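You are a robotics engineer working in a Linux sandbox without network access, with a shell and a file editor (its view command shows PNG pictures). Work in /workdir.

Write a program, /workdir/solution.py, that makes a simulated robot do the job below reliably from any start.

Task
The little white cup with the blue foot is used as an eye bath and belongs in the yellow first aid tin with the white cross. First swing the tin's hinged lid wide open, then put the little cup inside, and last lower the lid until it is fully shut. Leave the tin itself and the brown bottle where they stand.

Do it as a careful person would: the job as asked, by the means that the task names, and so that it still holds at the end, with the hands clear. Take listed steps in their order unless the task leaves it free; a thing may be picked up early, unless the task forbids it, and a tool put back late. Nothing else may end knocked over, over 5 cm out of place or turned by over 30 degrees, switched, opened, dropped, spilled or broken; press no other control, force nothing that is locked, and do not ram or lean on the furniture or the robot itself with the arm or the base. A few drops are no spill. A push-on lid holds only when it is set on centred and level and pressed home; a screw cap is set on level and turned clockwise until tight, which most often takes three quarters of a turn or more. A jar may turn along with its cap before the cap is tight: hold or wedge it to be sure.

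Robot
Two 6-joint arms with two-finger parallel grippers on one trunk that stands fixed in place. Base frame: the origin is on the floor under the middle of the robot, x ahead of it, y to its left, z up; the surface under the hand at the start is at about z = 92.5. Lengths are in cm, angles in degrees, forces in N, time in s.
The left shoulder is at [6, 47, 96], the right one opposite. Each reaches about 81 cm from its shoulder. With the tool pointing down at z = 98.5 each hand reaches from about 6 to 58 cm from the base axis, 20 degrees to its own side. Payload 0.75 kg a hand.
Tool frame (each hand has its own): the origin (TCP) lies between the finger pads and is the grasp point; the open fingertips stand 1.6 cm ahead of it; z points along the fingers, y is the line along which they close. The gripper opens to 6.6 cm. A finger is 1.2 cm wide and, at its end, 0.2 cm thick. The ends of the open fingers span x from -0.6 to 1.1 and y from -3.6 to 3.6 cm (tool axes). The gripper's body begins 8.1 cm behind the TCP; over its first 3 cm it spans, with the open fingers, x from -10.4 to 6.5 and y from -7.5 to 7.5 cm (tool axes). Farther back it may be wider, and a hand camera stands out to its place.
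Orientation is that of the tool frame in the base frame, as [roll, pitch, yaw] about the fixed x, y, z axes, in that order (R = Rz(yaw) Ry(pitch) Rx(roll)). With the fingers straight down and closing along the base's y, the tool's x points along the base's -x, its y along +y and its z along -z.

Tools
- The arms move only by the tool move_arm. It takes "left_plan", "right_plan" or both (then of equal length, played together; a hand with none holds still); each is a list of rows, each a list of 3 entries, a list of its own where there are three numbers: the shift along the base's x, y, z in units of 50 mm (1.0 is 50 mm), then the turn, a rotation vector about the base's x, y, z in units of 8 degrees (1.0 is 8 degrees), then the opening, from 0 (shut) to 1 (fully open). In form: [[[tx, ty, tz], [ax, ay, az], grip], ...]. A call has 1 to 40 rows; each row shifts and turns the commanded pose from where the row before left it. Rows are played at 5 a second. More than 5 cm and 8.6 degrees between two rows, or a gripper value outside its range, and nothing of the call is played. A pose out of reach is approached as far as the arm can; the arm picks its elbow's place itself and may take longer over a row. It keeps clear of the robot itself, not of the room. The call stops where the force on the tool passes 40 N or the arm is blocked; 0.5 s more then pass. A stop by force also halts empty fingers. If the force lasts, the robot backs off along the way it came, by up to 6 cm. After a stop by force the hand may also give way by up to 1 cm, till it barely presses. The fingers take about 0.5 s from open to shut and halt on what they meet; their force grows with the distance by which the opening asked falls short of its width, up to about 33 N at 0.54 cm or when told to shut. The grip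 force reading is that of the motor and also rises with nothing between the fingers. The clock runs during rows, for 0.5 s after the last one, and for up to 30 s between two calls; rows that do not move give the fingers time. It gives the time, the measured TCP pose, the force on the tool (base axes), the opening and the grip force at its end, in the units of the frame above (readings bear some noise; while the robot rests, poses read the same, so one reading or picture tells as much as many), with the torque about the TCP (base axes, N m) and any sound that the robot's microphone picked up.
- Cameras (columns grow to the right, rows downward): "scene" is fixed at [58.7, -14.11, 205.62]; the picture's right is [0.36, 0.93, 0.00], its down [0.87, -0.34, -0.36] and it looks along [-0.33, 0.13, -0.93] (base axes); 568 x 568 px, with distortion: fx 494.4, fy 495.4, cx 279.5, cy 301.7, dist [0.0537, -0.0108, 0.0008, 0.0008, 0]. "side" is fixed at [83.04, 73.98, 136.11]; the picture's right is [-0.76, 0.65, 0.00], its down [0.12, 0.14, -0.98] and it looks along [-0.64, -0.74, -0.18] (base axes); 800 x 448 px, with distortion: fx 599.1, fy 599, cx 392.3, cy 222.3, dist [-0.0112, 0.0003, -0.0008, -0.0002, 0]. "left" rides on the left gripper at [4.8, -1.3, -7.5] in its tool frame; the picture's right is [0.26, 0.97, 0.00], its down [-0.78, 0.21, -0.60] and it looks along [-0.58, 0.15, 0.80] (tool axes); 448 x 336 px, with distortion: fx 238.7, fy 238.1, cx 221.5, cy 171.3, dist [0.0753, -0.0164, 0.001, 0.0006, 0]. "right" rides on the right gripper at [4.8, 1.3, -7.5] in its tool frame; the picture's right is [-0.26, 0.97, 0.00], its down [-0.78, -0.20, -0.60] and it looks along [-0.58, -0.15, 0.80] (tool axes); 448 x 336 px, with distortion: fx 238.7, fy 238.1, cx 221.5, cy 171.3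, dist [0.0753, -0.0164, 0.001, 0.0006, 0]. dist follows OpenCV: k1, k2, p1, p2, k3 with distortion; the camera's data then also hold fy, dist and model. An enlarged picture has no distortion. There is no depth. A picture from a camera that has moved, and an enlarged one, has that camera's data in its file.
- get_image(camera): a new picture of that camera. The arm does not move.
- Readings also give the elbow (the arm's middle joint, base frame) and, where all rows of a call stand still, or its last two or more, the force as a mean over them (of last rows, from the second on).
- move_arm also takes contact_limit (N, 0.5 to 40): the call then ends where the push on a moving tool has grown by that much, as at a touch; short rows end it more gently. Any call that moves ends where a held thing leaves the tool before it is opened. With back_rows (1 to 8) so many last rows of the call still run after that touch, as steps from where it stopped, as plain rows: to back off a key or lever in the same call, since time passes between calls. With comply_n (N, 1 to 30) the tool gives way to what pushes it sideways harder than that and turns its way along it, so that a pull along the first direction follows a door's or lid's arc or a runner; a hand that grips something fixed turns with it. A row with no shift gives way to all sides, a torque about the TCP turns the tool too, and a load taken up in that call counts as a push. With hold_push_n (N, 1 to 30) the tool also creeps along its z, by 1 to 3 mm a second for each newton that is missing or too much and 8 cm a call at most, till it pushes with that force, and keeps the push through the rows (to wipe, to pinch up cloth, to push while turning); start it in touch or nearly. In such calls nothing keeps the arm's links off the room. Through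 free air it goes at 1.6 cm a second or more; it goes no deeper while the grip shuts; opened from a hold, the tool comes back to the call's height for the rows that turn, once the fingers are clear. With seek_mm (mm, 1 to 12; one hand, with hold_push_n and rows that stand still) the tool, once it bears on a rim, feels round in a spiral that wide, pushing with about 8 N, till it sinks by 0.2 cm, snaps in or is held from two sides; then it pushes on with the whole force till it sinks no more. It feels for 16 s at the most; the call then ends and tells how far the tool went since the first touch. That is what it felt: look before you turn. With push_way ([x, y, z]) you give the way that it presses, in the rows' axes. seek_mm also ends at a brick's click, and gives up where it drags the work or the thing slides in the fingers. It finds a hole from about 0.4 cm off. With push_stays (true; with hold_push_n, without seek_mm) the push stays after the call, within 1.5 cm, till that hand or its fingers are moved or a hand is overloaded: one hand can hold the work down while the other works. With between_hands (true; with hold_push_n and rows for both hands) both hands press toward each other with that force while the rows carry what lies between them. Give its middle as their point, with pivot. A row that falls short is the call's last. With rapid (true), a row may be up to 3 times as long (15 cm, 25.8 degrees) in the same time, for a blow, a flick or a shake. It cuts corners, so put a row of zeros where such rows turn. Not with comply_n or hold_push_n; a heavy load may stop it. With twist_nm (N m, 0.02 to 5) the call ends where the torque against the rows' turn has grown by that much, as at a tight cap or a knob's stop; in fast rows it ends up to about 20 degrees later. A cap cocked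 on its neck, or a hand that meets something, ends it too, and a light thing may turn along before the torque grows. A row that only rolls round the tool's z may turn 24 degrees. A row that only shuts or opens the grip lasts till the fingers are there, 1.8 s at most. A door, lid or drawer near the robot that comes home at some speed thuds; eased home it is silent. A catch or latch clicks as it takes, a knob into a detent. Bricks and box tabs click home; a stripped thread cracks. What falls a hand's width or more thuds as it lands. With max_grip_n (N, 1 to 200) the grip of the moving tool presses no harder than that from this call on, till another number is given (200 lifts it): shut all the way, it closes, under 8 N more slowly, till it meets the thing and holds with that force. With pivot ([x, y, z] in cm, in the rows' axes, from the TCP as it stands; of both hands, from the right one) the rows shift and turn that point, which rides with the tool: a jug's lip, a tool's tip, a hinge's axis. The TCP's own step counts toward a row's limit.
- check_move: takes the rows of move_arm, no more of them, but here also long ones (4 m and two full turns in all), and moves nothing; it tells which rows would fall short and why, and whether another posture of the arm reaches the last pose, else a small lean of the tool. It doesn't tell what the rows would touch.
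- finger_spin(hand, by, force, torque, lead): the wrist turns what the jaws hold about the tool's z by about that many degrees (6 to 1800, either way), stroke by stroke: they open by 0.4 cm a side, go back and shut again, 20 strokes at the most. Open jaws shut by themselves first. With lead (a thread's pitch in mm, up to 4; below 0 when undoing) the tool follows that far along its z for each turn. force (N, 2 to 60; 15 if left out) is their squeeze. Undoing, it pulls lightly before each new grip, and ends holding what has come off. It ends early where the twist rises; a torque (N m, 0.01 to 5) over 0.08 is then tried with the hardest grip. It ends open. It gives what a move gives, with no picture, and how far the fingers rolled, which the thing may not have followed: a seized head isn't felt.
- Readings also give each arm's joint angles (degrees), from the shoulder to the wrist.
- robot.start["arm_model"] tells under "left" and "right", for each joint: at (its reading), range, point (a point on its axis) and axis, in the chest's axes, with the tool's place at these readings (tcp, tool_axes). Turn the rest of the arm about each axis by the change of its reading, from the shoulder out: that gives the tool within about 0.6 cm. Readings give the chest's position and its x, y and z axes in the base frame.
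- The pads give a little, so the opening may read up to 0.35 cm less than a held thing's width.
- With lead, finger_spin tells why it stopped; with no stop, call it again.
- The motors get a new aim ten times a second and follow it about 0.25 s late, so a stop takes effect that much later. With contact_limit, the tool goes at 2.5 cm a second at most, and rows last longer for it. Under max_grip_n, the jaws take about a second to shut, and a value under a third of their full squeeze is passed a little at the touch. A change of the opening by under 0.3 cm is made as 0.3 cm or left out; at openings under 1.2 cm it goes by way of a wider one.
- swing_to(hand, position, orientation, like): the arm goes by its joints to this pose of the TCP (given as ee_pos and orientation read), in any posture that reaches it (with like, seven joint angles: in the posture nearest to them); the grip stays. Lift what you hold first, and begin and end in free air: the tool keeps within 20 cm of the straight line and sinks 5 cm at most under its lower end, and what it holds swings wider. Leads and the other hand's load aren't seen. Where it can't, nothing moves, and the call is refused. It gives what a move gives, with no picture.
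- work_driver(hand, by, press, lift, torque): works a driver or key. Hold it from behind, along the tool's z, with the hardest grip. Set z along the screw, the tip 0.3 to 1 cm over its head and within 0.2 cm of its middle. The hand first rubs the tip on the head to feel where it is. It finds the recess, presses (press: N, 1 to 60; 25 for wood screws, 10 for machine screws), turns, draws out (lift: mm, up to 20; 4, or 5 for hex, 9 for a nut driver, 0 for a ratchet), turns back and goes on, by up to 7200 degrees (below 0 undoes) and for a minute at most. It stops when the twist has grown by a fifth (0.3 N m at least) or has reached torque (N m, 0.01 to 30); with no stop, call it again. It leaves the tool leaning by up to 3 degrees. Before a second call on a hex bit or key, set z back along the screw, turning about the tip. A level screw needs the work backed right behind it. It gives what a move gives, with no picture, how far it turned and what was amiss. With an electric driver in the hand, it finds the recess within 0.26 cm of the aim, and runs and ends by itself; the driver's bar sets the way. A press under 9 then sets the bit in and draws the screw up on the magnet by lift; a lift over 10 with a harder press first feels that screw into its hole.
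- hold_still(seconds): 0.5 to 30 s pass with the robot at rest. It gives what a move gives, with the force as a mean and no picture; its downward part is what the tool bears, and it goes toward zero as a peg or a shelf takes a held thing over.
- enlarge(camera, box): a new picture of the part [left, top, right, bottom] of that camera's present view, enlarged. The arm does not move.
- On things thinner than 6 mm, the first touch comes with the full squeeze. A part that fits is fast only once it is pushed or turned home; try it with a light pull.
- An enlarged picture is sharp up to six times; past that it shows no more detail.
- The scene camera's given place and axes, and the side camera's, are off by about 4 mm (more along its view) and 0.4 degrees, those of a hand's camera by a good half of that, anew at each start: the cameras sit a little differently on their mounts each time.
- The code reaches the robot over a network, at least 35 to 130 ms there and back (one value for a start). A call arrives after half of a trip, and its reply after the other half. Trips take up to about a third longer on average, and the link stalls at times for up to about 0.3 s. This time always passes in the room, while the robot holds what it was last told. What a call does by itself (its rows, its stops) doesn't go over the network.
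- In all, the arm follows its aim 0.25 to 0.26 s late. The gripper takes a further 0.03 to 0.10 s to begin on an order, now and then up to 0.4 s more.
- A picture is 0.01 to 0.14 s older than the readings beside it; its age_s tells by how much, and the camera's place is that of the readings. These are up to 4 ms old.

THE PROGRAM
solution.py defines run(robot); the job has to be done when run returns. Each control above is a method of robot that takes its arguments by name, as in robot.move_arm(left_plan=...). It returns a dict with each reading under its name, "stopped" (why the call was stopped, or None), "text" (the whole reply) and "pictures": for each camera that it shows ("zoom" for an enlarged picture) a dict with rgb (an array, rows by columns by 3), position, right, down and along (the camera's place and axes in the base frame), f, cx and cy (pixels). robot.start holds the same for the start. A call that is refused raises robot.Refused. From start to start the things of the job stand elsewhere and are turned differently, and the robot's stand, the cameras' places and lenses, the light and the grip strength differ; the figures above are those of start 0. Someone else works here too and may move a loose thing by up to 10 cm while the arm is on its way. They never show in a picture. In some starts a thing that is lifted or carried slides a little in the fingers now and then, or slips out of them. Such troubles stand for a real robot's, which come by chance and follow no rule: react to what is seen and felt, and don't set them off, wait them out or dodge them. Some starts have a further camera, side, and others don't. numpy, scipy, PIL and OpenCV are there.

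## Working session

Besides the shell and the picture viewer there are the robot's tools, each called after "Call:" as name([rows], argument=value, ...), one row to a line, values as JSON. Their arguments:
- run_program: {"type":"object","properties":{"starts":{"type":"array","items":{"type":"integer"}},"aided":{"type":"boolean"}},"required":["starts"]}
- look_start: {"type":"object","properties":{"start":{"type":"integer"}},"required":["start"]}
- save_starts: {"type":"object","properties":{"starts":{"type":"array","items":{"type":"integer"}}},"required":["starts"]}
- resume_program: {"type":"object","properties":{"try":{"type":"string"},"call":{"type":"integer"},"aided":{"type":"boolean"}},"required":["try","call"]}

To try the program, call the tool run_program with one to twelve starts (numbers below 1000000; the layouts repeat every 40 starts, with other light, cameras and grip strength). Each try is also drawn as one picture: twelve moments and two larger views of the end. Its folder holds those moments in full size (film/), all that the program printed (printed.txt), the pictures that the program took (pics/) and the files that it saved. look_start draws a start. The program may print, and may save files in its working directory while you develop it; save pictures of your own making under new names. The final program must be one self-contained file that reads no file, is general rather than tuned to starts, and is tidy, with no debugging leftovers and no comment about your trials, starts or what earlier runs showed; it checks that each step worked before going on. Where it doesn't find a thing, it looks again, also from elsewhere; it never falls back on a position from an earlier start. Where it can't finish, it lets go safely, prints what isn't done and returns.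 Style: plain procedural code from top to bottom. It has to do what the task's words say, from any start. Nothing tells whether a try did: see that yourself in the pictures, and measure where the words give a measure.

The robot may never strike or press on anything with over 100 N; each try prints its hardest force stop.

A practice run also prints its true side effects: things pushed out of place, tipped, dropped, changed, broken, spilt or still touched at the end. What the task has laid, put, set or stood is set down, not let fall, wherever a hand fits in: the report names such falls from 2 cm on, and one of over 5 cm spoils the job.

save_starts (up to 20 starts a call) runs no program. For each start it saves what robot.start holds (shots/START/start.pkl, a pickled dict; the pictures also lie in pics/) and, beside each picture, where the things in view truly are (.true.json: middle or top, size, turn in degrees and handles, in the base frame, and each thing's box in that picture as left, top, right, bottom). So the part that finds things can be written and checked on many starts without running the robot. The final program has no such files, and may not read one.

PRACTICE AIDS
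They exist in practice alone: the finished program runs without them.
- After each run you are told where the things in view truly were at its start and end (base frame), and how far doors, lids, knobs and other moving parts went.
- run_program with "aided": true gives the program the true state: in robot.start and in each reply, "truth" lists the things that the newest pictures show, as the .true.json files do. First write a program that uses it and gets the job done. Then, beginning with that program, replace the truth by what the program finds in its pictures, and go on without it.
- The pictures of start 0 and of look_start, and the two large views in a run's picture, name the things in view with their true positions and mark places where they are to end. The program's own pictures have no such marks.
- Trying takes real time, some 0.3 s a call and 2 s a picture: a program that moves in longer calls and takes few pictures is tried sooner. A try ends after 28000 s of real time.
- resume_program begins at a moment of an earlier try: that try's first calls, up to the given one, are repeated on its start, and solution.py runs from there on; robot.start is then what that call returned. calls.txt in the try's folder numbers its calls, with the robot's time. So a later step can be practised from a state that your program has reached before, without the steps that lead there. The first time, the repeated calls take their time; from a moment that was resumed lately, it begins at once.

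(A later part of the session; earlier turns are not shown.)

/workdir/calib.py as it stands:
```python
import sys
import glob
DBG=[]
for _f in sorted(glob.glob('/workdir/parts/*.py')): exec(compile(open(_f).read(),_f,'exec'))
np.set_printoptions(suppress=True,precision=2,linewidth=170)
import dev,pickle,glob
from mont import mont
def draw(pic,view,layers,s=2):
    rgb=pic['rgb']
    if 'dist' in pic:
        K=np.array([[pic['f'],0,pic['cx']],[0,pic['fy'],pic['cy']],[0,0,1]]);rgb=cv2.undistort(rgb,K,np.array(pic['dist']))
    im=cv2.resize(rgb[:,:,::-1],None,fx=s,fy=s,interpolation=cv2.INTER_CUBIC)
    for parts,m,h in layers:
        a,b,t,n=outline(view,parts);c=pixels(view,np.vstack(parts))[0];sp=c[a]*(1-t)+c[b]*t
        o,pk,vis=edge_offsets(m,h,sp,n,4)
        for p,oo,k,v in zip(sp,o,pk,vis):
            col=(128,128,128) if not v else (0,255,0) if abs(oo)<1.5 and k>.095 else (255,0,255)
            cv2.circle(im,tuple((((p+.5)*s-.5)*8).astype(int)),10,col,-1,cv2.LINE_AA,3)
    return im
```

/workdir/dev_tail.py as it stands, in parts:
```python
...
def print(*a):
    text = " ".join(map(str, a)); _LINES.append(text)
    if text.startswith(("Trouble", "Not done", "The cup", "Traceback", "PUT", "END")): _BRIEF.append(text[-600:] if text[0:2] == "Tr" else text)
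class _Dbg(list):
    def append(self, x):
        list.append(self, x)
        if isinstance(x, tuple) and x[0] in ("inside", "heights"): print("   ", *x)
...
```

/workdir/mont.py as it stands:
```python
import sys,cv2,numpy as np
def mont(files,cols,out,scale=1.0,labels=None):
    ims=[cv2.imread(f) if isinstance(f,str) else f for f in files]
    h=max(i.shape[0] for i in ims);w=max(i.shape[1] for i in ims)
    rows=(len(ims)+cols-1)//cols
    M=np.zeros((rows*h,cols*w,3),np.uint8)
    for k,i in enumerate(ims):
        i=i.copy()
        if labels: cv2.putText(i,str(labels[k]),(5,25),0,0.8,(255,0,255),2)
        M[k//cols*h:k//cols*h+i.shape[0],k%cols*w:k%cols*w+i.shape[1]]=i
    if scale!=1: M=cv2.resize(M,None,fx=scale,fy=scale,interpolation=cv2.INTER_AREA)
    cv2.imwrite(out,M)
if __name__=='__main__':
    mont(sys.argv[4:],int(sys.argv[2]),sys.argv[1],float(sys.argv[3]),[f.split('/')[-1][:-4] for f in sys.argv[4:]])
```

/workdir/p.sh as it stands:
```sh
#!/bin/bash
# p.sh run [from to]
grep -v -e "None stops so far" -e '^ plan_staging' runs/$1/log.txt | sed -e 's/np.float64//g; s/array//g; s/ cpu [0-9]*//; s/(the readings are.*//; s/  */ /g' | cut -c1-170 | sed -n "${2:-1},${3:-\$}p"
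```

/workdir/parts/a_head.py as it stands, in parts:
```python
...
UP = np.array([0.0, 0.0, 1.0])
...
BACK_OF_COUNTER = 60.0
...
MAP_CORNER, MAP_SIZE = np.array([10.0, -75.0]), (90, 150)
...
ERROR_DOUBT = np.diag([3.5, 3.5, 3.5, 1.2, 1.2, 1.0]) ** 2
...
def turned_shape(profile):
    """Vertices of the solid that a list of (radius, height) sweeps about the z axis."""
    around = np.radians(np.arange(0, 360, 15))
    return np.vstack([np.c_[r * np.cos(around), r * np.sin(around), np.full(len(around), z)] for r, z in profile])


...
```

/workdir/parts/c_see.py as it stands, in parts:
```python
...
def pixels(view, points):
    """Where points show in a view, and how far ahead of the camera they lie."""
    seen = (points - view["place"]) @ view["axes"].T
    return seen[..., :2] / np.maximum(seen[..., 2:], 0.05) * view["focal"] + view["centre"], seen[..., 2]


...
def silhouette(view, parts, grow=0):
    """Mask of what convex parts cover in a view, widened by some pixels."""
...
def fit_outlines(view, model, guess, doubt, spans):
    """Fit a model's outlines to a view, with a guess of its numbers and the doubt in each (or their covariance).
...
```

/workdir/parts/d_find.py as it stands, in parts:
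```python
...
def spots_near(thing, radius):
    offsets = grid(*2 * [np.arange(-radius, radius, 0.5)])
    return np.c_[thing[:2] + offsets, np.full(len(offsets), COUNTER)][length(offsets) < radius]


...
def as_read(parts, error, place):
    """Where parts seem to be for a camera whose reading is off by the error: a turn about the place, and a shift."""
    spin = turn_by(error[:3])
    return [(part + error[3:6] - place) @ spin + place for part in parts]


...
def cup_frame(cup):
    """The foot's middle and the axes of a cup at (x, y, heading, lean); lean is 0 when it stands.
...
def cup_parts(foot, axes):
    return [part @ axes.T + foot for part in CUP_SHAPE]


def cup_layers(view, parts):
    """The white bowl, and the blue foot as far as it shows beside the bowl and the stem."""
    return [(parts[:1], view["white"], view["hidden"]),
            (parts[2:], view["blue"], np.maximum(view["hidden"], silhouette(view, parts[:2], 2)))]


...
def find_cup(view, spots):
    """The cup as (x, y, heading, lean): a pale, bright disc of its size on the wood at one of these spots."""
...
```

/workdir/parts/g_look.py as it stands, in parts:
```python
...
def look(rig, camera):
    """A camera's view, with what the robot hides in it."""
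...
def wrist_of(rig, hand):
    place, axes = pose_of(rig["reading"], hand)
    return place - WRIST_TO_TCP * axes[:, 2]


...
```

```bash
cd /workdir && cat tr.py; python3 tr.py 017_start33 115 137 right; python3 mont.py v/m.png 3 1 runs/017_start33/fit{03,05,11,12,14,16}_*.jpg
```

```text
import pickle, sys, numpy as np
np.set_printoptions(suppress=True, precision=2, linewidth=220)
run, a, b = sys.argv[1], int(sys.argv[2]), int(sys.argv[3]); hand = sys.argv[4]
L = pickle.load(open(f"runs/{run}/log.pkl", "rb"))
for kw, r in L["moves"]:
    if a <= r["call"] <= b:
        rows = kw.get(hand + "_plan") or []
        sh = np.sum([x[0] for x in rows], axis=0) * 5 if rows else 0
        s = f"#{r['call']} cmd {sh} pos {np.array(r[hand+'_ee_pos'])} F {np.array(r[hand+'_force']).round(0)} w {r[hand+'_gripper_width']}"
        for t in r["truth"] or []:
            if t["name"] in ("egg cup", "bandage roll") or (len(sys.argv) > 5 and "tin" in t["name"]):
                s += f" | {t['name'][-4:]} {t['centre']} {t.get('tilt') or ''} {t.get('now', '')} {t['yaw'] if t['name'].endswith('tin') else ''}"
        print(s)
#116 cmd [0. 0. 0.] pos [ 44.4  -28.08 103.26] F [-10.  -7.  -4.] w 2.7 |  cup [51.3, -30.8, 95.1]    | roll [49.9, -3.5, 96.4]    | roll [53.8, 2.2, 96.4]    | roll [57.8, 8.0, 96.4]   
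#117 cmd [ 0.54 -0.91 -0.54] pos [ 45.13 -28.83 103.22] F [1. 2. 6.] w 2.7 |  cup [51.3, -30.8, 95.1]    | roll [49.9, -3.5, 96.4]    | roll [53.8, 2.2, 96.4]    | roll [57.8, 8.0, 96.4]   
#118 cmd [-0.19 -0.16 -0.5 ] pos [ 44.99 -29.06 102.68] F [1. 2. 6.] w 2.7 |  cup [51.3, -30.8, 95.1]    | roll [49.9, -3.5, 96.4]    | roll [53.8, 2.2, 96.4]    | roll [57.8, 8.0, 96.4]   
#119 cmd [ 1.37  0.02 -1.38] pos [ 46.09 -29.17 101.15] F [-7. -3.  2.] w 2.7 |  cup [51.3, -30.8, 95.1]    | roll [49.9, -3.5, 96.4]    | roll [53.8, 2.2, 96.4]    | roll [57.8, 8.0, 96.4]   
#120 cmd [0.27 0.13 0.15] pos [ 46.35 -29.09 101.09] F [-9. -4.  1.] w 2.7 |  cup [51.3, -30.8, 95.1]    | roll [49.9, -3.5, 96.4]    | roll [53.8, 2.2, 96.4]    | roll [57.8, 8.0, 96.4]   
#121 cmd [ 1.42 -0.   -1.2 ] pos [ 47.65 -29.13  99.7 ] F [-12.  -6.  -0.] w 2.7 |  cup [51.3, -30.8, 95.1]    | roll [49.9, -3.5, 96.4]    | roll [53.8, 2.2, 96.4]    | roll [57.8, 8.0, 96.4]   
#123 cmd [ 0.58 -0.06 -0.41] pos [ 48.35 -29.17  99.38] F [-13.  -5.  -1.] w 2.7 |  cup [51.3, -30.8, 95.1]    | roll [49.9, -3.5, 96.4]    | roll [53.8, 2.2, 96.4]    | roll [57.8, 8.0, 96.4]   
#124 cmd [ 0.46 -0.08 -0.49] pos [ 48.81 -29.19  99.03] F [-13.  -6.   0.] w 2.7 |  cup [51.4, -30.8, 95.1]    | roll [49.9, -3.5, 96.4]    | roll [53.8, 2.2, 96.4]    | roll [57.8, 8.0, 96.4]   
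#125 cmd [ 0.58 -0.12 -0.55] pos [ 49.37 -29.14  98.97] F [-13.  -5.   6.] w 2.7 |  cup [51.9, -30.7, 95.1]    | roll [49.9, -3.5, 96.4]    | roll [53.8, 2.2, 96.4]    | roll [57.8, 8.0, 96.4]   
#126 cmd [ 0.02 -0.17 -0.49] pos [ 49.57 -29.17  98.98] F [-14.  -1.   9.] w 2.7 |  cup [52.1, -30.7, 95.1]    | roll [49.9, -3.5, 96.4]    | roll [53.8, 2.2, 96.4]    | roll [57.8, 8.0, 96.4]   
#127 cmd [-0.18 -0.14 -0.5 ] pos [ 49.61 -29.19  98.99] F [-9. -5. 10.] w 2.7 |  cup [52.2, -30.7, 95.1]    | roll [49.9, -3.5, 96.4]    | roll [53.8, 2.2, 96.4]    | roll [57.8, 8.0, 96.4]   
#128 cmd [-0.22 -0.12 -0.51] pos [ 49.6  -29.18  98.95] F [-7. -0. 14.] w 2.7 |  cup [52.2, -30.7, 95.1]    | roll [49.9, -3.5, 96.4]    | roll [53.8, 2.2, 96.4]    | roll [57.8, 8.0, 96.4]   
#129 cmd [-0.21 -0.13 -0.47] pos [ 49.58 -29.19  98.93] F [-6. -1. 17.] w 2.7 |  cup [52.2, -30.8, 95.1] 1   | roll [49.9, -3.5, 96.4]    | roll [53.8, 2.2, 96.4]    | roll [57.8, 8.0, 96.4]   
#130 cmd [-0.19 -0.12 -0.45] pos [ 49.59 -29.19  98.93] F [-0.  2. 23.] w 2.7 |  cup [52.2, -30.8, 95.1] 1   | roll [49.9, -3.5, 96.4]    | roll [53.8, 2.2, 96.4]    | roll [57.8, 8.0, 96.4]   
#131 cmd [ 0.38 -0.18 -0.85] pos [ 49.65 -29.22  98.93] F [-12.   2.  27.] w 2.7 |  cup [52.2, -30.8, 95.1]    | roll [49.9, -3.5, 96.4]    | roll [53.8, 2.2, 96.4]    | roll [57.8, 8.0, 96.4]   
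#132 cmd [ 0.32 -0.15 -0.85] pos [ 49.82 -29.24  99.02] F [-2.  0.  1.] w 2.7 |  cup [52.4, -30.8, 95.1]    | roll [49.9, -3.5, 96.4]    | roll [53.8, 2.2, 96.4]    | roll [57.8, 8.0, 96.4]   
#133 cmd [-0.23  0.95  2.1 ] pos [ 49.47 -28.42  99.94] F [-2. -2. -8.] w 2.7 |  cup [52.4, -30.8, 95.1]    | roll [49.9, -3.5, 96.4]    | roll [53.8, 2.2, 96.4]    | roll [57.8, 8.0, 96.4]   
#134 cmd [0.12 0.13 1.18] pos [ 49.75 -28.21 100.76] F [ 6.  1. -8.] w 2.7 |  cup [52.4, -30.8, 95.1]    | roll [49.9, -3.5, 96.4]    | roll [53.8, 2.2, 96.4]    | roll [57.8, 8.0, 96.4]   
#135 cmd [-0.38  0.88  2.47] pos [ 49.54 -27.36 103.25] F [  2.   1. -10.] w 2.7 |  cup [52.4, -30.8, 95.1]    | roll [49.9, -3.5, 96.4]    | roll [53.8, 2.2, 96.4]    | roll [57.8, 8.0, 96.4]   
#136 cmd [-0.4   0.98  2.08] pos [ 49.05 -26.35 105.28] F [ 2.  0. -9.] w 2.7 |  cup [52.4, -30.8, 95.1]    | roll [49.9, -3.5, 96.4]    | roll [53.8, 2.2, 96.4]    | roll [57.8, 8.0, 96.4]   
#137 cmd [-19.01 -20.63  10.59] pos [ 29.86 -46.88 117.92] F [ -8.   2. -10.] w 2.7 |  cup [52.4, -30.8, 95.1]   
```

View /workdir/v/m.png

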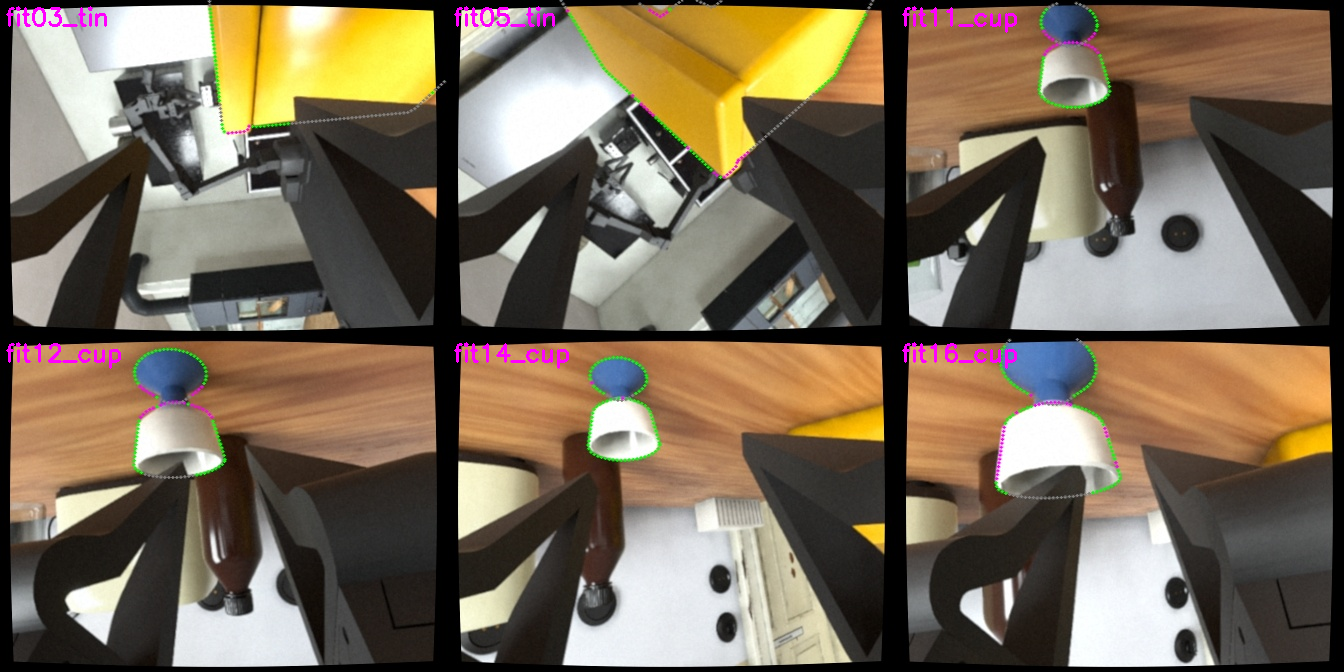

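```bash
cd /workdir && cat > rp.py <<'EOF'
# replay helper: rebuild (rig, room, view) at a logged picture
from calib import *
SHOWN=[]
def SHOW(view, model, numbers, share, count, cov, name): SHOWN.append((view, model, numbers, share, count, cov, name))
import calib; calib.SHOW=SHOW
_mv=calib.make_view
def mv(p):
    v=_mv(p); v['pic']=p; return v
calib.make_view=mv
class R:
    def __init__(s,f): s.f=f
    def get_image(s,camera): return s.f
    def enlarge(s,**k): return s.f
def load(run): return pickle.load(open(f'runs/{run}/log.pkl','rb'))
def at(L,call):
    f=[f for f in L['fits'] if f['call']==call][0]
    rig,room,stack=pickle.loads(pickle.dumps(f['state']))
    rig['robot']=R(f); rig['reading']=f['reading']
    room['clutter']=BACK_OF_COUNTER - MAP_CORNER[0] - np.indices(MAP_SIZE, np.float32)[0]
    return rig,room,f
def pic(k=-1,s=2):
    view, model, numbers,*_=SHOWN[k]
    return draw(view['pic'],view,model(numbers),s)
EOF
cat > t1.py <<'EOF'
from rp import *
L=load('017_start33')
ims=[]
for call in (115,122):
    rig,room,f=at(L,call); hand='right'
    view=calib.look(rig,hand); wrist=wrist_of(rig,hand); cup=room['cup']
    def model(n): return cup_layers(view, as_read(cup_parts(*cup_frame(cup)), n, wrist))
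    print('seen',find_cup(view,spots_near(cup,5.0)),cup)
    for g in ([0,0,0,0,-1,0],[0,0,0,0.8,-1.1,0.6],[0,0,0,1.5,-1.1,1.5],[0,0,0,-1,-1.1,-1]):
        e,sh,c,cov=fit_outlines(view,model,np.array(g,float),ERROR_DOUBT,(24,16,10,6,3,3))
        print(call,g,e,sh,c)
        ims.append(draw(view['pic'],view,model(e),3)[0:520,300:720])
mont(ims,4,'v/m.png',0.8)
EOF
OMP_NUM_THREADS=1 python3 t1.py
```

```text
seen [ 49.05 -30.52   1.5    0.  ] [ 50.86 -30.33   1.02   0.  ]
115 [0, 0, 0, 0, -1, 0] [-1.11 -0.95  0.51  0.21 -1.17 -0.36] 0.7837837837837838 58
115 [0, 0, 0, 0.8, -1.1, 0.6] [-1.41 -2.1   0.59  0.68 -1.25  0.09] 0.8552631578947368 65
115 [0, 0, 0, 1.5, -1.1, 1.5] [ 0.45 -0.72 -0.01  1.32 -1.06  1.51] 0.19230769230769232 15
115 [0, 0, 0, -1, -1.1, -1] [-0.65  0.61  0.06 -0.46 -1.15 -0.97] 0.7066666666666667 53
seen None [ 50.86 -30.33   1.02   0.  ]
122 [0, 0, 0, 0, -1, 0] [-0.74 -0.44  0.69  0.19 -1.15 -0.38] 0.6842105263157895 65
122 [0, 0, 0, 0.8, -1.1, 0.6] [-0.99 -1.45  0.89  0.51 -1.17 -0.03] 0.7127659574468085 67
122 [0, 0, 0, 1.5, -1.1, 1.5] [ 0.31 -0.36  0.08  1.64 -1.17  1.34] 0.2465753424657534 18
122 [0, 0, 0, -1, -1.1, -1] [-0.3   1.21  0.01 -0.39 -1.22 -0.94] 0.6875 66
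```

View /workdir/v/m.png

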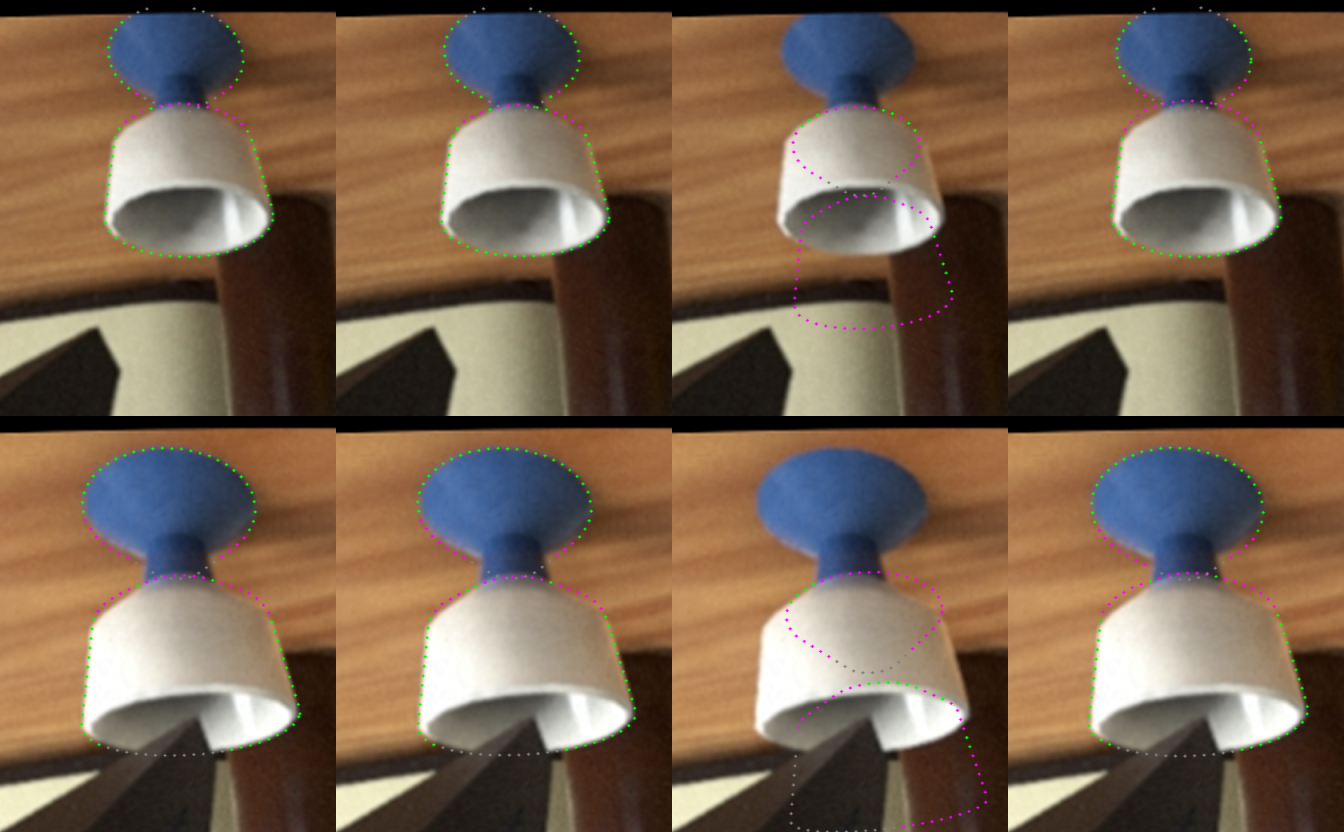

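```bash
cd /workdir && ls runs | tail -22; cat > t2.py <<'EOF'
from rp import *
import os,re
def shape(p):
    r2,z2,r3,z3,r4,z4,r5,z5=p
    return [turned_shape([(2.4,5.2),(r2,z2),(r3,z3)]), turned_shape([(0.7,2.3),(0.7,1.2)]), turned_shape([(r4,z4),(r5,z5),(r5,0)])]
P0=np.array([2.05,3.1,0.8,2.2,0.7,1.1,2.0,0.1])
res=[];ims=[]
for run in sorted(os.listdir('runs')):
    if run[:3] not in('017',): continue
    L=load(run); txt=open(f'runs/{run}/log.txt').read()
    for m in re.finditer(r'FIT \d+ cup \[(.*?)\].*#(\d+)',txt):
        call=int(m.group(2)); e0=np.array(m.group(1).split(),float)
        rig,room,f=at(L,call); hand=[h for h in f['pictures']][0]
        view=calib.look(rig,hand); wrist=wrist_of(rig,hand); cup=room['cup']; foot,ax=cup_frame(cup)
        def model(n):
            parts=as_read([p@ax.T+foot for p in shape(n[6:])], n, wrist)
            return [(parts[:1], view["white"], np.maximum(view["hidden"], silhouette(view, parts[2:], 2)*0)),
            (parts[2:], view["blue"], np.maximum(view["hidden"], silhouette(view, parts[:2], 2)))]
        n=np.r_[e0,P0]
        for _ in range(3):
            n,sh,c,cov=fit_outlines(view,model,n,[3,3,3,1,1,1,.15,.3,.3,.3,.2,.3,.15,.1],(8,6,4,3,3,3))
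        print(run,call,hand,n[:6],n[6:],round(sh,2),c,np.sqrt(np.diag(cov))[6:])
        res.append(n[6:]); 
        im=draw(view['pic'],view,model(n),3); c0=(pixels(view,as_read([np.array([foot+2.6*UP])],n,wrist)[0])[0][0]*3).astype(int)
        im=np.pad(im,((300,300),(300,300),(0,0))); ims.append(im[c0[1]+50:c0[1]+550,c0[0]+100:c0[0]+500])
print(np.median(res,axis=0))
mont(ims,5,'v/m.png',0.7)
EOF
OMP_NUM_THREADS=1 python3 t2.py
```

```text
003_start7
003_start8
004_start0
005_start19
006_start19
008_start24
009_start24
010_start21
010_start24
011_start14
011_start19
011_start24
011_start8
012_start19
013_start19
014_start14
015_start19
016_start0
017_start1
017_start19
017_start33
017_start8
017_start19 111 right [0.06 0.06 0.3  0.55 1.24 0.12] [2.05 3.1  0.8  2.2  0.7  1.1  2.   0.1 ] 1.0 65 [0.15 0.3  0.3  0.3  0.2  0.3  0.15 0.1 ]
017_start19 119 right [ 0.41  0.27 -1.27  0.65  0.95  0.05] [2.05 3.1  0.8  2.2  0.7  1.1  2.   0.1 ] 1.0 82 [0.15 0.3  0.3  0.3  0.2  0.3  0.15 0.1 ]
017_start19 132 right [ 1.11  0.19 -1.44  0.7   1.06  0.1 ] [2.05 3.1  0.8  2.2  0.7  1.1  2.   0.1 ] 0.99 97 [0.15 0.3  0.3  0.3  0.2  0.3  0.15 0.1 ]
017_start19 201 left [0.16 0.83 0.8  0.65 0.76 0.39] [2.05 3.1  0.8  2.2  0.7  1.1  2.   0.1 ] 1.0 61 [0.15 0.3  0.3  0.3  0.2  0.3  0.15 0.1 ]
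017_start19 212 left [-0.73  3.29  0.61 -0.54  0.3  -0.24] [2.05 3.1  0.8  2.2  0.7  1.1  2.   0.1 ] 0.98 79 [0.15 0.3  0.3  0.3  0.2  0.3  0.15 0.1 ]
017_start19 222 left [-2.17  4.09 -0.6  -0.88 -0.5  -0.46] [2.05 3.1  0.8  2.2  0.7  1.1  2.   0.1 ] 0.96 91 [0.15 0.3  0.3  0.3  0.2  0.3  0.15 0.1 ]
017_start33 115 right [-1.22 -0.89  1.2   0.05 -0.92 -0.32] [2.04 3.21 0.88 2.11 0.7  1.1  1.93 0.04] 0.95 70 [0.07 0.12 0.23 0.22 0.2  0.3  0.05 0.09]
017_start33 122 right [-1.37 -1.55  0.39  0.45 -1.42  0.02] [2.07 3.16 0.9  2.08 0.68 1.04 1.95 0.02] 0.94 88 [0.05 0.1  0.22 0.21 0.2  0.28 0.03 0.07]
017_start33 144 right [-2.11 -0.59  1.21  0.53 -1.33  0.6 ] [2.07 3.1  0.94 2.08 0.7  1.09 1.91 0.06] 0.98 84 [0.06 0.11 0.24 0.2  0.2  0.3  0.05 0.09]
017_start33 150 right [-2.02 -0.25 -0.35  0.84 -1.8   0.34] [2.08 3.13 0.93 2.1  0.7  1.1  1.93 0.08] 0.97 85 [0.05 0.09 0.23 0.2  0.2  0.3  0.04 0.09]
017_start33 156 right [-2.12 -0.19 -1.45  1.02 -2.1   0.18] [2.1  3.18 0.95 2.11 0.7  1.09 1.95 0.07] 0.9 93 [0.04 0.07 0.21 0.19 0.2  0.3  0.03 0.08]
017_start8 98 right [ 1.04 -0.88 -0.75  0.59 -1.3   0.34] [2.09 3.16 0.92 2.06 0.68 1.06 1.95 0.05] 0.92 67 [0.07 0.12 0.23 0.2  0.2  0.28 0.05 0.09]
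017_start8 107 right [ 1.03 -1.06 -0.02  0.74 -0.94  0.31] [2.09 3.13 0.9  2.04 0.69 1.08 1.97 0.05] 0.86 76 [0.05 0.09 0.21 0.18 0.2  0.3  0.05 0.09]
017_start8 114 right [ 0.75 -1.83 -0.42  0.86 -1.04  0.52] [2.05 3.06 0.83 1.97 0.67 1.01 1.95 0.06] 0.73 77 [0.05 0.08 0.18 0.15 0.18 0.18 0.04 0.08]
[2.05 3.1  0.85 2.11 0.7  1.1  1.96 0.08]
```

View /workdir/v/m.png

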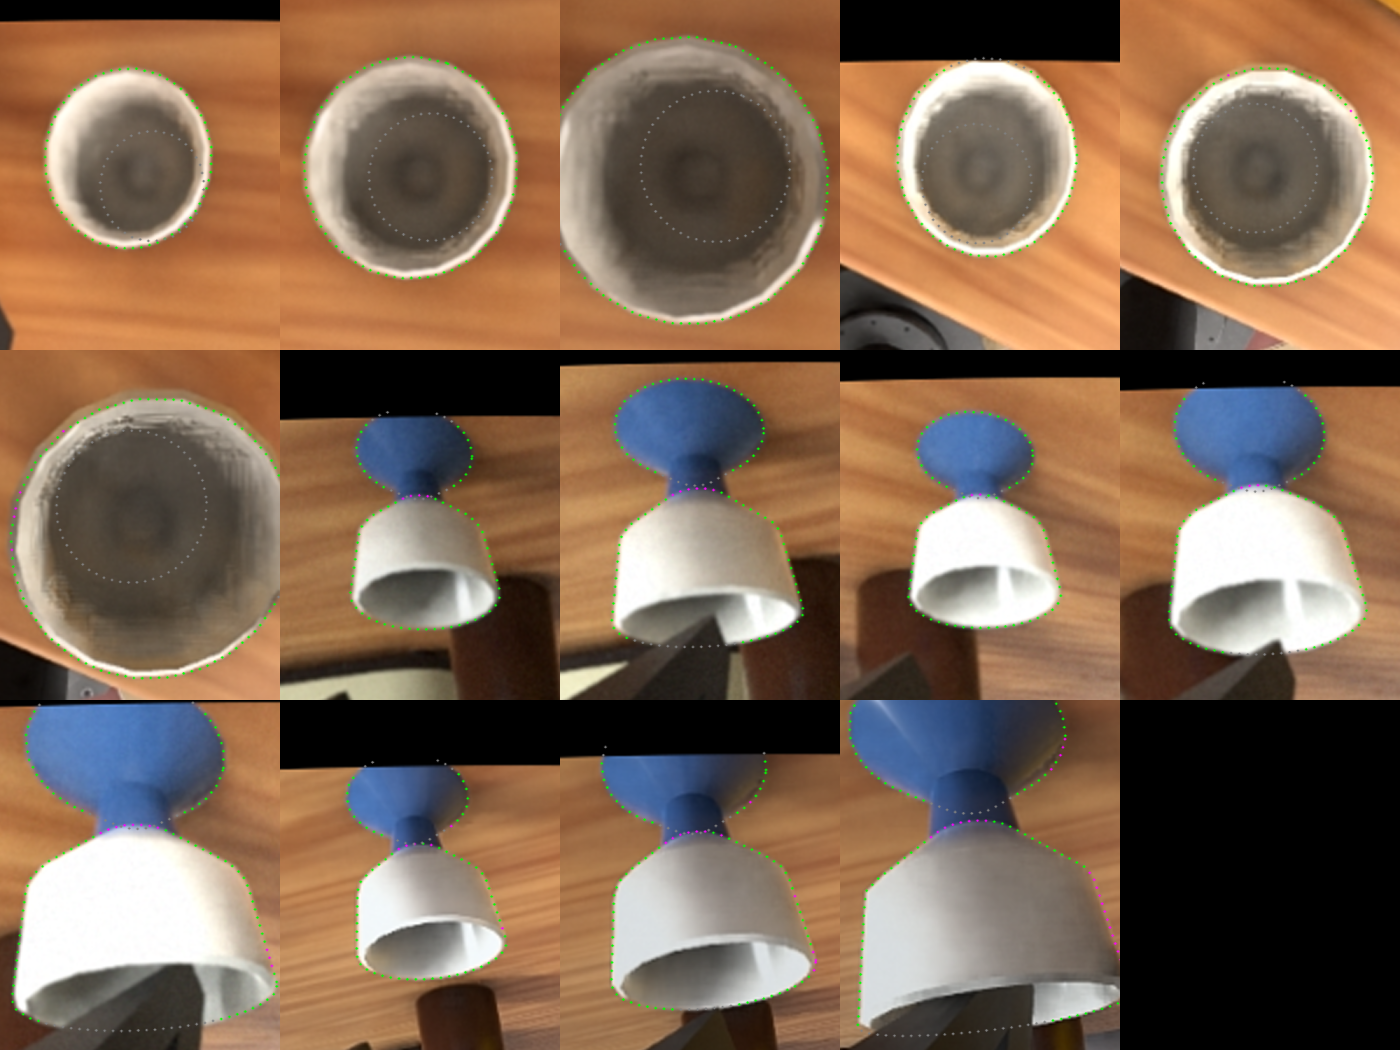

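```bash
cd /workdir && ./p.sh 017_start8 | sed -n '/plan_carrying/,/set_cup_down t/p'; python3 mont.py v/m.png 3 1 runs/017_start8/fit{11,12,13,15,17,19}_*.jpg
```

```text
 plan_carrying t=121.7 #95 +0 cost 7.1 right w0.6 p40 s3 spin 0 seats 3 [51.7 -3.23 99.9 ]
 travel t=160.6 #97 +2 right off 0.15 at [ 30.02 -16.17 103.57] hpr(-2,40,-4)
 FIT 9 cup [ 0.46 -0.59 -0.28 0.68 -1.39 0.21] share 0.84 45/55 17/19 sd [0.7 1.2 2.3 0.5 0.9 0.5] #98
 set_gap t=162.7 #99 +1 2.7
 creep t=168.5 #106 +7 off 0.19 at [ 33.55 -16.2 100.49] hpr(-2,40,-4)
 FIT 10 cup [ 0.36 -0.97 0.29 0.84 -1.11 0.28] share 0.72 45/68 19/21 sd [0.5 0.9 2.3 0.3 0.7 0.3] #107
 creep t=173.6 #113 +6 off 0.25 at [ 36.23 -16.3 98.24] hpr(-2,40,-4)
 FIT 11 cup [ 0.16 -1.2 0.45 0.9 -1.06 0.32] share 0.65 46/73 23/33 sd [0.4 0.7 2.3 0.2 0.7 0.2] #114
 creep t=174.6 #115 +1 off 0.16 at [ 36.23 -16.3 98.24] hpr(-2,40,-4)
 TRUE egg cup (36.8, -18.7, 95.2, 1) #116
 set_gap t=176.2 #116 +1 0.7
 TRUE egg cup (37.6, -18.6, 96.2, 12) #118
 TRUE egg cup (37.5, -18.6, 100.0, 12) #120
 creep t=179.7 #120 +4 off 0.21 at [ 36.23 -16.3 103.24] hpr(-2,40,-4)
 FIT 12 grip [ 0.02 -0. -0. -0. -0. ] share 0.26 21/59 2/31 sd [0.5 0.5 0. 0. 0. ] #121
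 creep t=182.2 #122 +1 off 0.08 at [ 36.32 -16.15 104.25] hpr(-1,40,-4)
pick_cup t=182.2 #122 +23 
 plan_lowering t=182.2 #122 +0 cost 5.8 [ 0.99 95.4 -2.39 4.71 0.8 -9.28 -0.08 -0.01] foot [ 51.7 -3.23 100.89]
 TRUE egg cup (49.1, -13.8, 112.3, 27) #123
 TRUE egg cup (49.6, -13.9, 111.0, 25) #124
 travel t=194.7 #124 +2 right off 0.65 at [ 47.76 -15.87 114.57] hpr(97,28,2)
 FIT 13 grip [-0.25 -0.95 0.09 -0.17 0.06] share 0.26 21/60 2/29 sd [2.8 1.1 0.2 0.1 0.1] #125
 FIT 14 tin [ 0.21 0.18 -0.75 0.26 -0.8 -0.1 98.32] share 0.90 65/72 0/0 sd [1.2 0.8 1.5 0.8 0.4 0.6 0.8] #125
 TRUE egg cup (50.2, -10.5, 111.6, 25) #128
 TRUE egg cup (50.8, -7.1, 112.2, 25) #130
 TRUE egg cup (51.6, -3.8, 113.0, 25) #132
 creep t=202.3 #132 +7 off 0.16 at [ 50.2 -4.94 116.08] hpr(97,28,2)
 FIT 15 grip [ 0.29 0.06 0.07 -0.01 0.02] share 0.20 17/59 0/30 sd [3.5 1.4 0.3 0.2 0.2] #133
 FIT 16 tin [ 0.84 0.69 -0.98 0.38 -0.69 0.04 98.63] share 0.68 35/52 0/0 sd [1. 0.9 0.8 0.6 0.5 0.7 1. ] #133
 plan_lowering t=202.3 #133 +0 cost 5.3 [ 0.75 97.56 -1.17 5.12 0.71 -9.55 -0.88 -0.09] foot [ 51.7 -3.23 100.79]
 TRUE egg cup (51.2, -3.7, 110.4, 22) #137
 TRUE egg cup (51.7, -3.5, 107.0, 17) #140
 FIT 17 grip [ 0.69 -0.69 0.12 -0.09 0.11] share 0.38 34/62 1/31 sd [2.6 1.1 0.1 0.1 0.1] #141
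 FIT 18 tin [ 0.73 0.64 -1.09 0.4 -0.76 -0.06 98.6 ] share 0.93 24/24 3/5 sd [0.9 1.2 1. 0.8 0.5 0.5 1. ] #141
 TRUE egg cup (51.9, -3.3, 104.3, 17) #143
 creep t=219.3 #148 +7 off 0.14 at [ 50.2 -4. 108.07] hpr(99,38,3)
 FIT 19 grip [ 0.31 -0.01 -0.01 -0.11 -0.1 ] share 0.22 20/57 0/33 sd [2.5 1.6 0.1 0. 0.1] #149
 FIT 20 tin [ 0.58 0.78 -1.28 0.48 -0.88 -0.12 98.6 ] share 0.83 34/41 0/0 sd [0.5 1.1 0.7 0.5 0.3 0.1 1. ] #149
 creep t=229.9 #161 +12 off 0.14 at [ 50.25 -3.93 106.68] hpr(99,39,3)
 TRUE egg cup (51.2, -2.7, 102.4, 4) #162
PUT right w0.6 p40 s3 c5.3 cup z 103.1 tilt 15 off [0. 0.3] roll tilts [None, None, None] -> cup z 102.4 tilt 4 off [-0.7 1.1] roll tilts [None, None, None]
 set_gap t=231.5 #162 +1 1.57
 creep t=243.6 #176 +14 off 0.15 at [ 49.81 -4.56 112.6 ] hpr(99,33,3)
 creep t=249.0 #181 +5 off 0.13 at [ 45.97 -15.02 113.26] hpr(99,33,2)
set_cup_down t=249.0 #181 +55 
```

View /workdir/v/m.png

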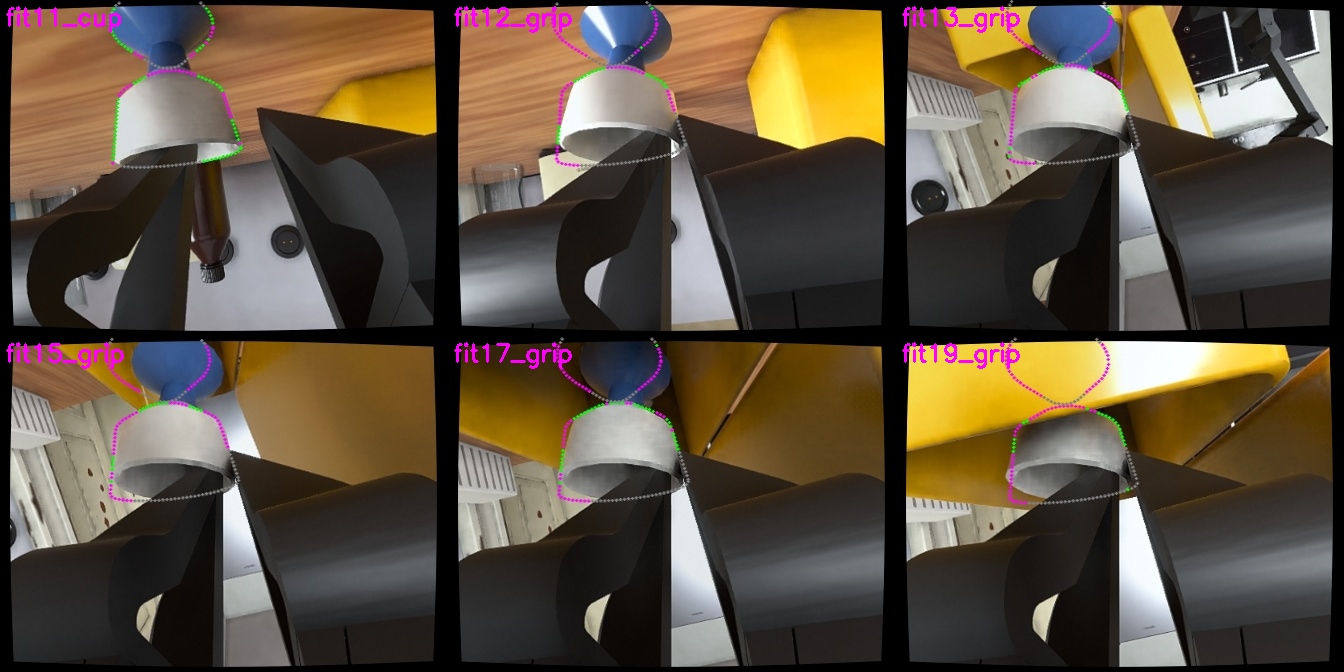

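```bash
cd /workdir && cat t_carry.py; export OMP_NUM_THREADS=1; (python3 t_carry.py $(seq 0 19) > v/c0.txt &) ; python3 t_carry.py $(seq 20 39) > v/c1.txt; sleep 20; cat v/c0.txt v/c1.txt | cut -c1-200
```

```text
from t_plan import *
import calib
def describe(room,h,g,seats):
    l,_,seat,path=plan_lowering(room,h,as_table(g),np.zeros((1,1)),seats);n=calib.DBG[-1][2]
    P,A=hand_path(*path,g); z=g[1][:,2]; pit=np.degrees(np.arctan2(-z[2],z[0])); sl=np.degrees(np.arcsin(-g[1][2,1]))
    return f"{h[0]} {'bowl' if g[2]>1 else 'rim '} p{pit:4.0f} s{sl:3.0f} seat {int(n[2])} nod {n[4]:3.0f} {n[5]:3.0f} gap {n[6]:.1f} hpr {hpr(A[-1],room['tin'][2])} l={l:.1f} "+margins(dict(room,cup=None),h,P,A,room['lid'],finger_balls(g[2]+LEAVING_PLAY))
if __name__=='__main__':
  for s in map(int,sys.argv[1:]):
    t0=time.time();calib.DBG.clear();room=world(s,97.)
    o=f"{s:2d} {W[s]['tin'].round(0)} "
    try:
        h,g,spin,seats=plan_carrying(room);c=calib.DBG[-1]; t=time.time()-t0
        if len(seats)==1:
            r=calib.DBG[-2]; o+=f"RELAY {h[0]}{g[2]} {r[3]:.1f} (direct {min(r[4],99):.0f}) "+describe(room,*r[2],tin_seats(room))
        else: o+=describe(room,h,g,seats)
        o+=f" c={c:.1f} {t:.0f}s"
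    except Unfinished as e: o+=f"FAIL {calib.DBG[-1]}"
    print(o,flush=True)
 0 [34. 10. 17.] r rim  p  45 s  3 seat 0 nod  -2   5 gap 0.6 hpr  107 43    2 l=4.2 slack 0.8 arm 1.5 tip 0.6 back 24.6 c=5.5 24s
 1 [  56.   13. -124.] l rim  p 131 s-13 seat 1 nod  -3  -1 gap 0.1 hpr  126 51  160 l=0.3 slack 2.1 arm 2.0 tip 1.5 back 8.4 c=1.4 9s
 2 [ 40.  14. -42.] r rim  p 131 s-13 seat 1 nod   6   0 gap 0.4 hpr  118 43  162 l=2.6 slack 0.9 arm 1.2 tip 1.0 back 22.4 c=3.6 52s
 3 [  38.   18. -151.] l rim  p  49 s-13 seat 0 nod   4  -1 gap 0.1 hpr -153 52   20 l=0.4 slack 2.1 arm 2.1 tip 1.4 back 26.1 c=1.7 29s
 4 [ 42.   6. -59.] r rim  p 121 s-13 seat 1 nod   1   0 gap 0.1 hpr  125 56  156 l=0.2 slack 2.3 arm 2.3 tip 1.6 back 16.7 c=1.1 9s
 5 [43.  6. -7.] r rim  p  45 s  3 seat 0 nod   5   3 gap 0.4 hpr  119 50    0 l=2.9 slack 1.0 arm 1.8 tip 0.7 back 15.6 c=4.0 24s
 6 [56. 22. 33.] l rim  p  50 s -3 seat 2 nod   4  -3 gap 0.3 hpr -119 54    0 l=2.7 slack 3.7 arm 1.3 tip 0.6 back 3.8 c=3.8 17s
 7 [ 41.   1. -84.] r rim  p 115 s -8 seat 1 nod   1  -0 gap 0.1 hpr  146 63  162 l=0.1 slack 2.3 arm 3.5 tip 1.6 back 31.8 c=0.9 10s
 8 [53.  3. -5.] r rim  p  40 s  3 seat 0 nod  -2   5 gap 0.8 hpr  101 38    3 l=5.6 slack 0.7 arm 1.3 tip 0.5 back 11.0 c=6.8 28s
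 9 [ 52.   7. -71.] r rim  p  45 s  3 seat 0 nod   3   4 gap 0.4 hpr  118 48    2 l=3.0 slack 1.0 arm 1.9 tip 0.6 back 12.8 c=4.1 28s
10 [ 40.   6. -50.] r rim  p 121 s-13 seat 1 nod   1   0 gap 0.1 hpr  125 56  156 l=0.2 slack 2.3 arm 2.2 tip 1.6 back 26.3 c=1.1 8s
11 [ 43.  13. 112.] r rim  p  40 s -3 seat 2 nod  -3  -5 gap 0.9 hpr  -99 37   -2 l=5.9 slack 0.6 arm 1.1 tip 0.5 back 33.5 c=7.2 26s
12 [  51.    0. -100.] r rim  p 126 s-13 seat 1 nod  -0  -1 gap 0.2 hpr  148 53  159 l=0.6 slack 1.7 arm 2.2 tip 1.1 back 16.6 c=1.6 23s
13 [40.  4. 35.] l rim  p  44 s-13 seat 1 nod   5  -1 gap 0.2 hpr -153 49   19 l=0.9 slack 1.7 arm 1.8 tip 1.3 back 15.0 c=2.4 53s
14 [59. 13. 27.] RELAY r4.7 1.5 (direct 91) l rim  p  59 s 13 seat 2 nod   2   1 gap 0.3 hpr  -98 60  -25 l=2.9 slack 0.7 arm 1.0 tip 0.6 back 14.0 c=6.9 20s
15 [53. 26. 89.] l bowl p  55 s -0 seat 1 nod   4   0 gap 0.1 hpr -179 59    0 l=0.5 slack 2.0 arm 2.8 tip 1.3 back 16.2 c=0.8 6s
16 [ 34.  17. -22.] RELAY l4.7 0.8 (direct 3) l bowl p 100 s -0 seat 1 nod   1  -0 gap 0.1 hpr -167 79 -179 l=0.1 slack 2.2 arm 2.1 tip 1.5 back 21.3 c=2.5 41s
17 [ 43.  -3. -18.] r rim  p 121 s-13 seat 1 nod   2   0 gap 0.1 hpr  124 56  156 l=0.3 slack 2.3 arm 2.2 tip 1.6 back 9.3 c=1.3 9s
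18 [ 57.   7. -64.] r rim  p  40 s  3 seat 0 nod   3   5 gap 0.6 hpr  118 43    2 l=3.4 slack 1.0 arm 2.3 tip 0.7 back 27.4 c=4.6 19s
19 [  47.   13. -179.] RELAY r4.7 0.4 (direct 5) l bowl p 110 s -0 seat 1 nod   0   0 gap 0.1 hpr  178 70  180 l=0.1 slack 2.3 arm 3.3 tip 1.5 back 25.5 c=2.2 18s
20 [ 41.  15. -94.] RELAY r4.7 1.2 (direct 4) l rim  p 116 s-13 seat 1 nod   0  -0 gap 0.1 hpr  132 62  152 l=0.0 slack 2.4 arm 2.3 tip 1.9 back 17.4 c=3.6 33s
21 [  42.   -1. -143.] r bowl p  60 s -0 seat 1 nod   2   0 gap 0.1 hpr -180 62    0 l=0.2 slack 2.2 arm 2.3 tip 1.4 back 16.6 c=0.5 6s
22 [ 44.  -8. -54.] r rim  p 110 s -8 seat 1 nod   0  -0 gap 0.1 hpr  130 69  158 l=0.0 slack 2.3 arm 2.3 tip 2.1 back 19.3 c=0.8 11s
23 [60. 22. 13.] l rim  p  40 s -3 seat 2 nod   3  -4 gap 0.7 hpr -111 43   -1 l=4.0 slack 0.8 arm 1.7 tip 0.6 back 15.5 c=5.3 16s
24 [  53.   24. -173.] l bowl p 120 s -0 seat 1 nod  -4  -0 gap 0.1 hpr -179 64 -180 l=0.3 slack 3.2 arm 4.1 tip 1.4 back 10.6 c=0.6 5s
25 [40.  2. 64.] RELAY l4.7 8.2 (direct 12) l rim  p 110 s 13 seat 1 nod   0  -0 gap 0.1 hpr -123 66 -146 l=0.0 slack 2.3 arm 2.4 tip 2.3 back 35.5 c=10.5 41s
26 [  47.   13. -112.] RELAY r4.7 1.0 (direct 7) l rim  p 121 s-13 seat 1 nod   0  -0 gap 0.1 hpr  130 58  155 l=0.0 slack 2.3 arm 2.4 tip 1.6 back 26.1 c=3.4 30s
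27 [  39.    7. -156.] r rim  p  55 s -8 seat 1 nod  -0   0 gap 0.1 hpr -150 54   14 l=0.1 slack 2.3 arm 2.7 tip 1.5 back 21.1 c=1.1 8s
28 [ 36.   9. 176.] r rim  p 121 s 13 seat 1 nod   1  -0 gap 0.1 hpr -124 56 -156 l=0.2 slack 2.3 arm 2.2 tip 1.6 back 31.7 c=1.1 7s
29 [ 60.   8. 135.] RELAY r4.7 1.2 (direct 6) l rim  p  45 s  3 seat 2 nod   3   2 gap 0.2 hpr  176 48   -2 l=1.1 slack 1.5 arm 3.1 tip 0.9 back 9.8 c=5.0 28s
30 [48. -0. 58.] RELAY r4.7 2.3 (direct 45) l rim  p 126 s 13 seat 1 nod  -1   1 gap 0.1 hpr -127 54 -159 l=0.2 slack 2.3 arm 2.2 tip 1.5 back 9.4 c=5.0 33s
31 [  53.   13. -100.] RELAY r4.7 1.1 (direct 12) l rim  p 126 s-13 seat 1 nod   1   0 gap 0.1 hpr  123 52  158 l=0.5 slack 1.8 arm 1.8 tip 1.4 back 15.7 c=4.1 25s
32 [ 50.   4. 116.] r rim  p  40 s -3 seat 2 nod   5  -4 gap 0.5 hpr -119 45   -1 l=3.2 slack 1.1 arm 2.2 tip 0.7 back 18.5 c=5.4 33s
33 [ 54.   2. -32.] r rim  p  45 s  3 seat 0 nod   5   3 gap 0.5 hpr  118 50    0 l=2.8 slack 0.9 arm 1.7 tip 0.7 back 8.6 c=4.0 24s
34 [ 50.   6. -92.] r rim  p  45 s -3 seat 0 nod   2  -4 gap 0.3 hpr  162 47   -1 l=2.0 slack 1.1 arm 2.9 tip 0.8 back 9.8 c=3.2 18s
35 [50.  4. 21.] RELAY r4.7 0.9 (direct 57) l rim  p  70 s 13 seat 2 nod  -0   1 gap 0.2 hpr -104 67  -31 l=2.3 slack 0.8 arm 1.2 tip 0.6 back 14.8 c=5.6 33s
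36 [ 38.  -8. 158.] r bowl p 105 s -0 seat 1 nod   1  -1 gap 0.1 hpr -169 74 -178 l=0.2 slack 2.3 arm 2.3 tip 1.5 back 29.2 c=0.3 7s
37 [52. 10. 89.] l rim  p  49 s-13 seat 1 nod   4  -1 gap 0.2 hpr -152 53   20 l=0.4 slack 2.6 arm 2.1 tip 1.5 back 23.0 c=1.8 27s
38 [ 49.   2. 144.] r rim  p 131 s 13 seat 1 nod  -2   0 gap 0.1 hpr -124 50 -160 l=0.5 slack 1.8 arm 1.8 tip 1.5 back 13.1 c=1.6 24s
39 [43. -0. 46.] RELAY r4.7 2.0 (direct 43) l rim  p 121 s 13 seat 1 nod   1  -0 gap 0.1 hpr -126 57 -155 l=0.1 slack 2.3 arm 2.3 tip 1.7 back 19.5 c=4.5 33s
```

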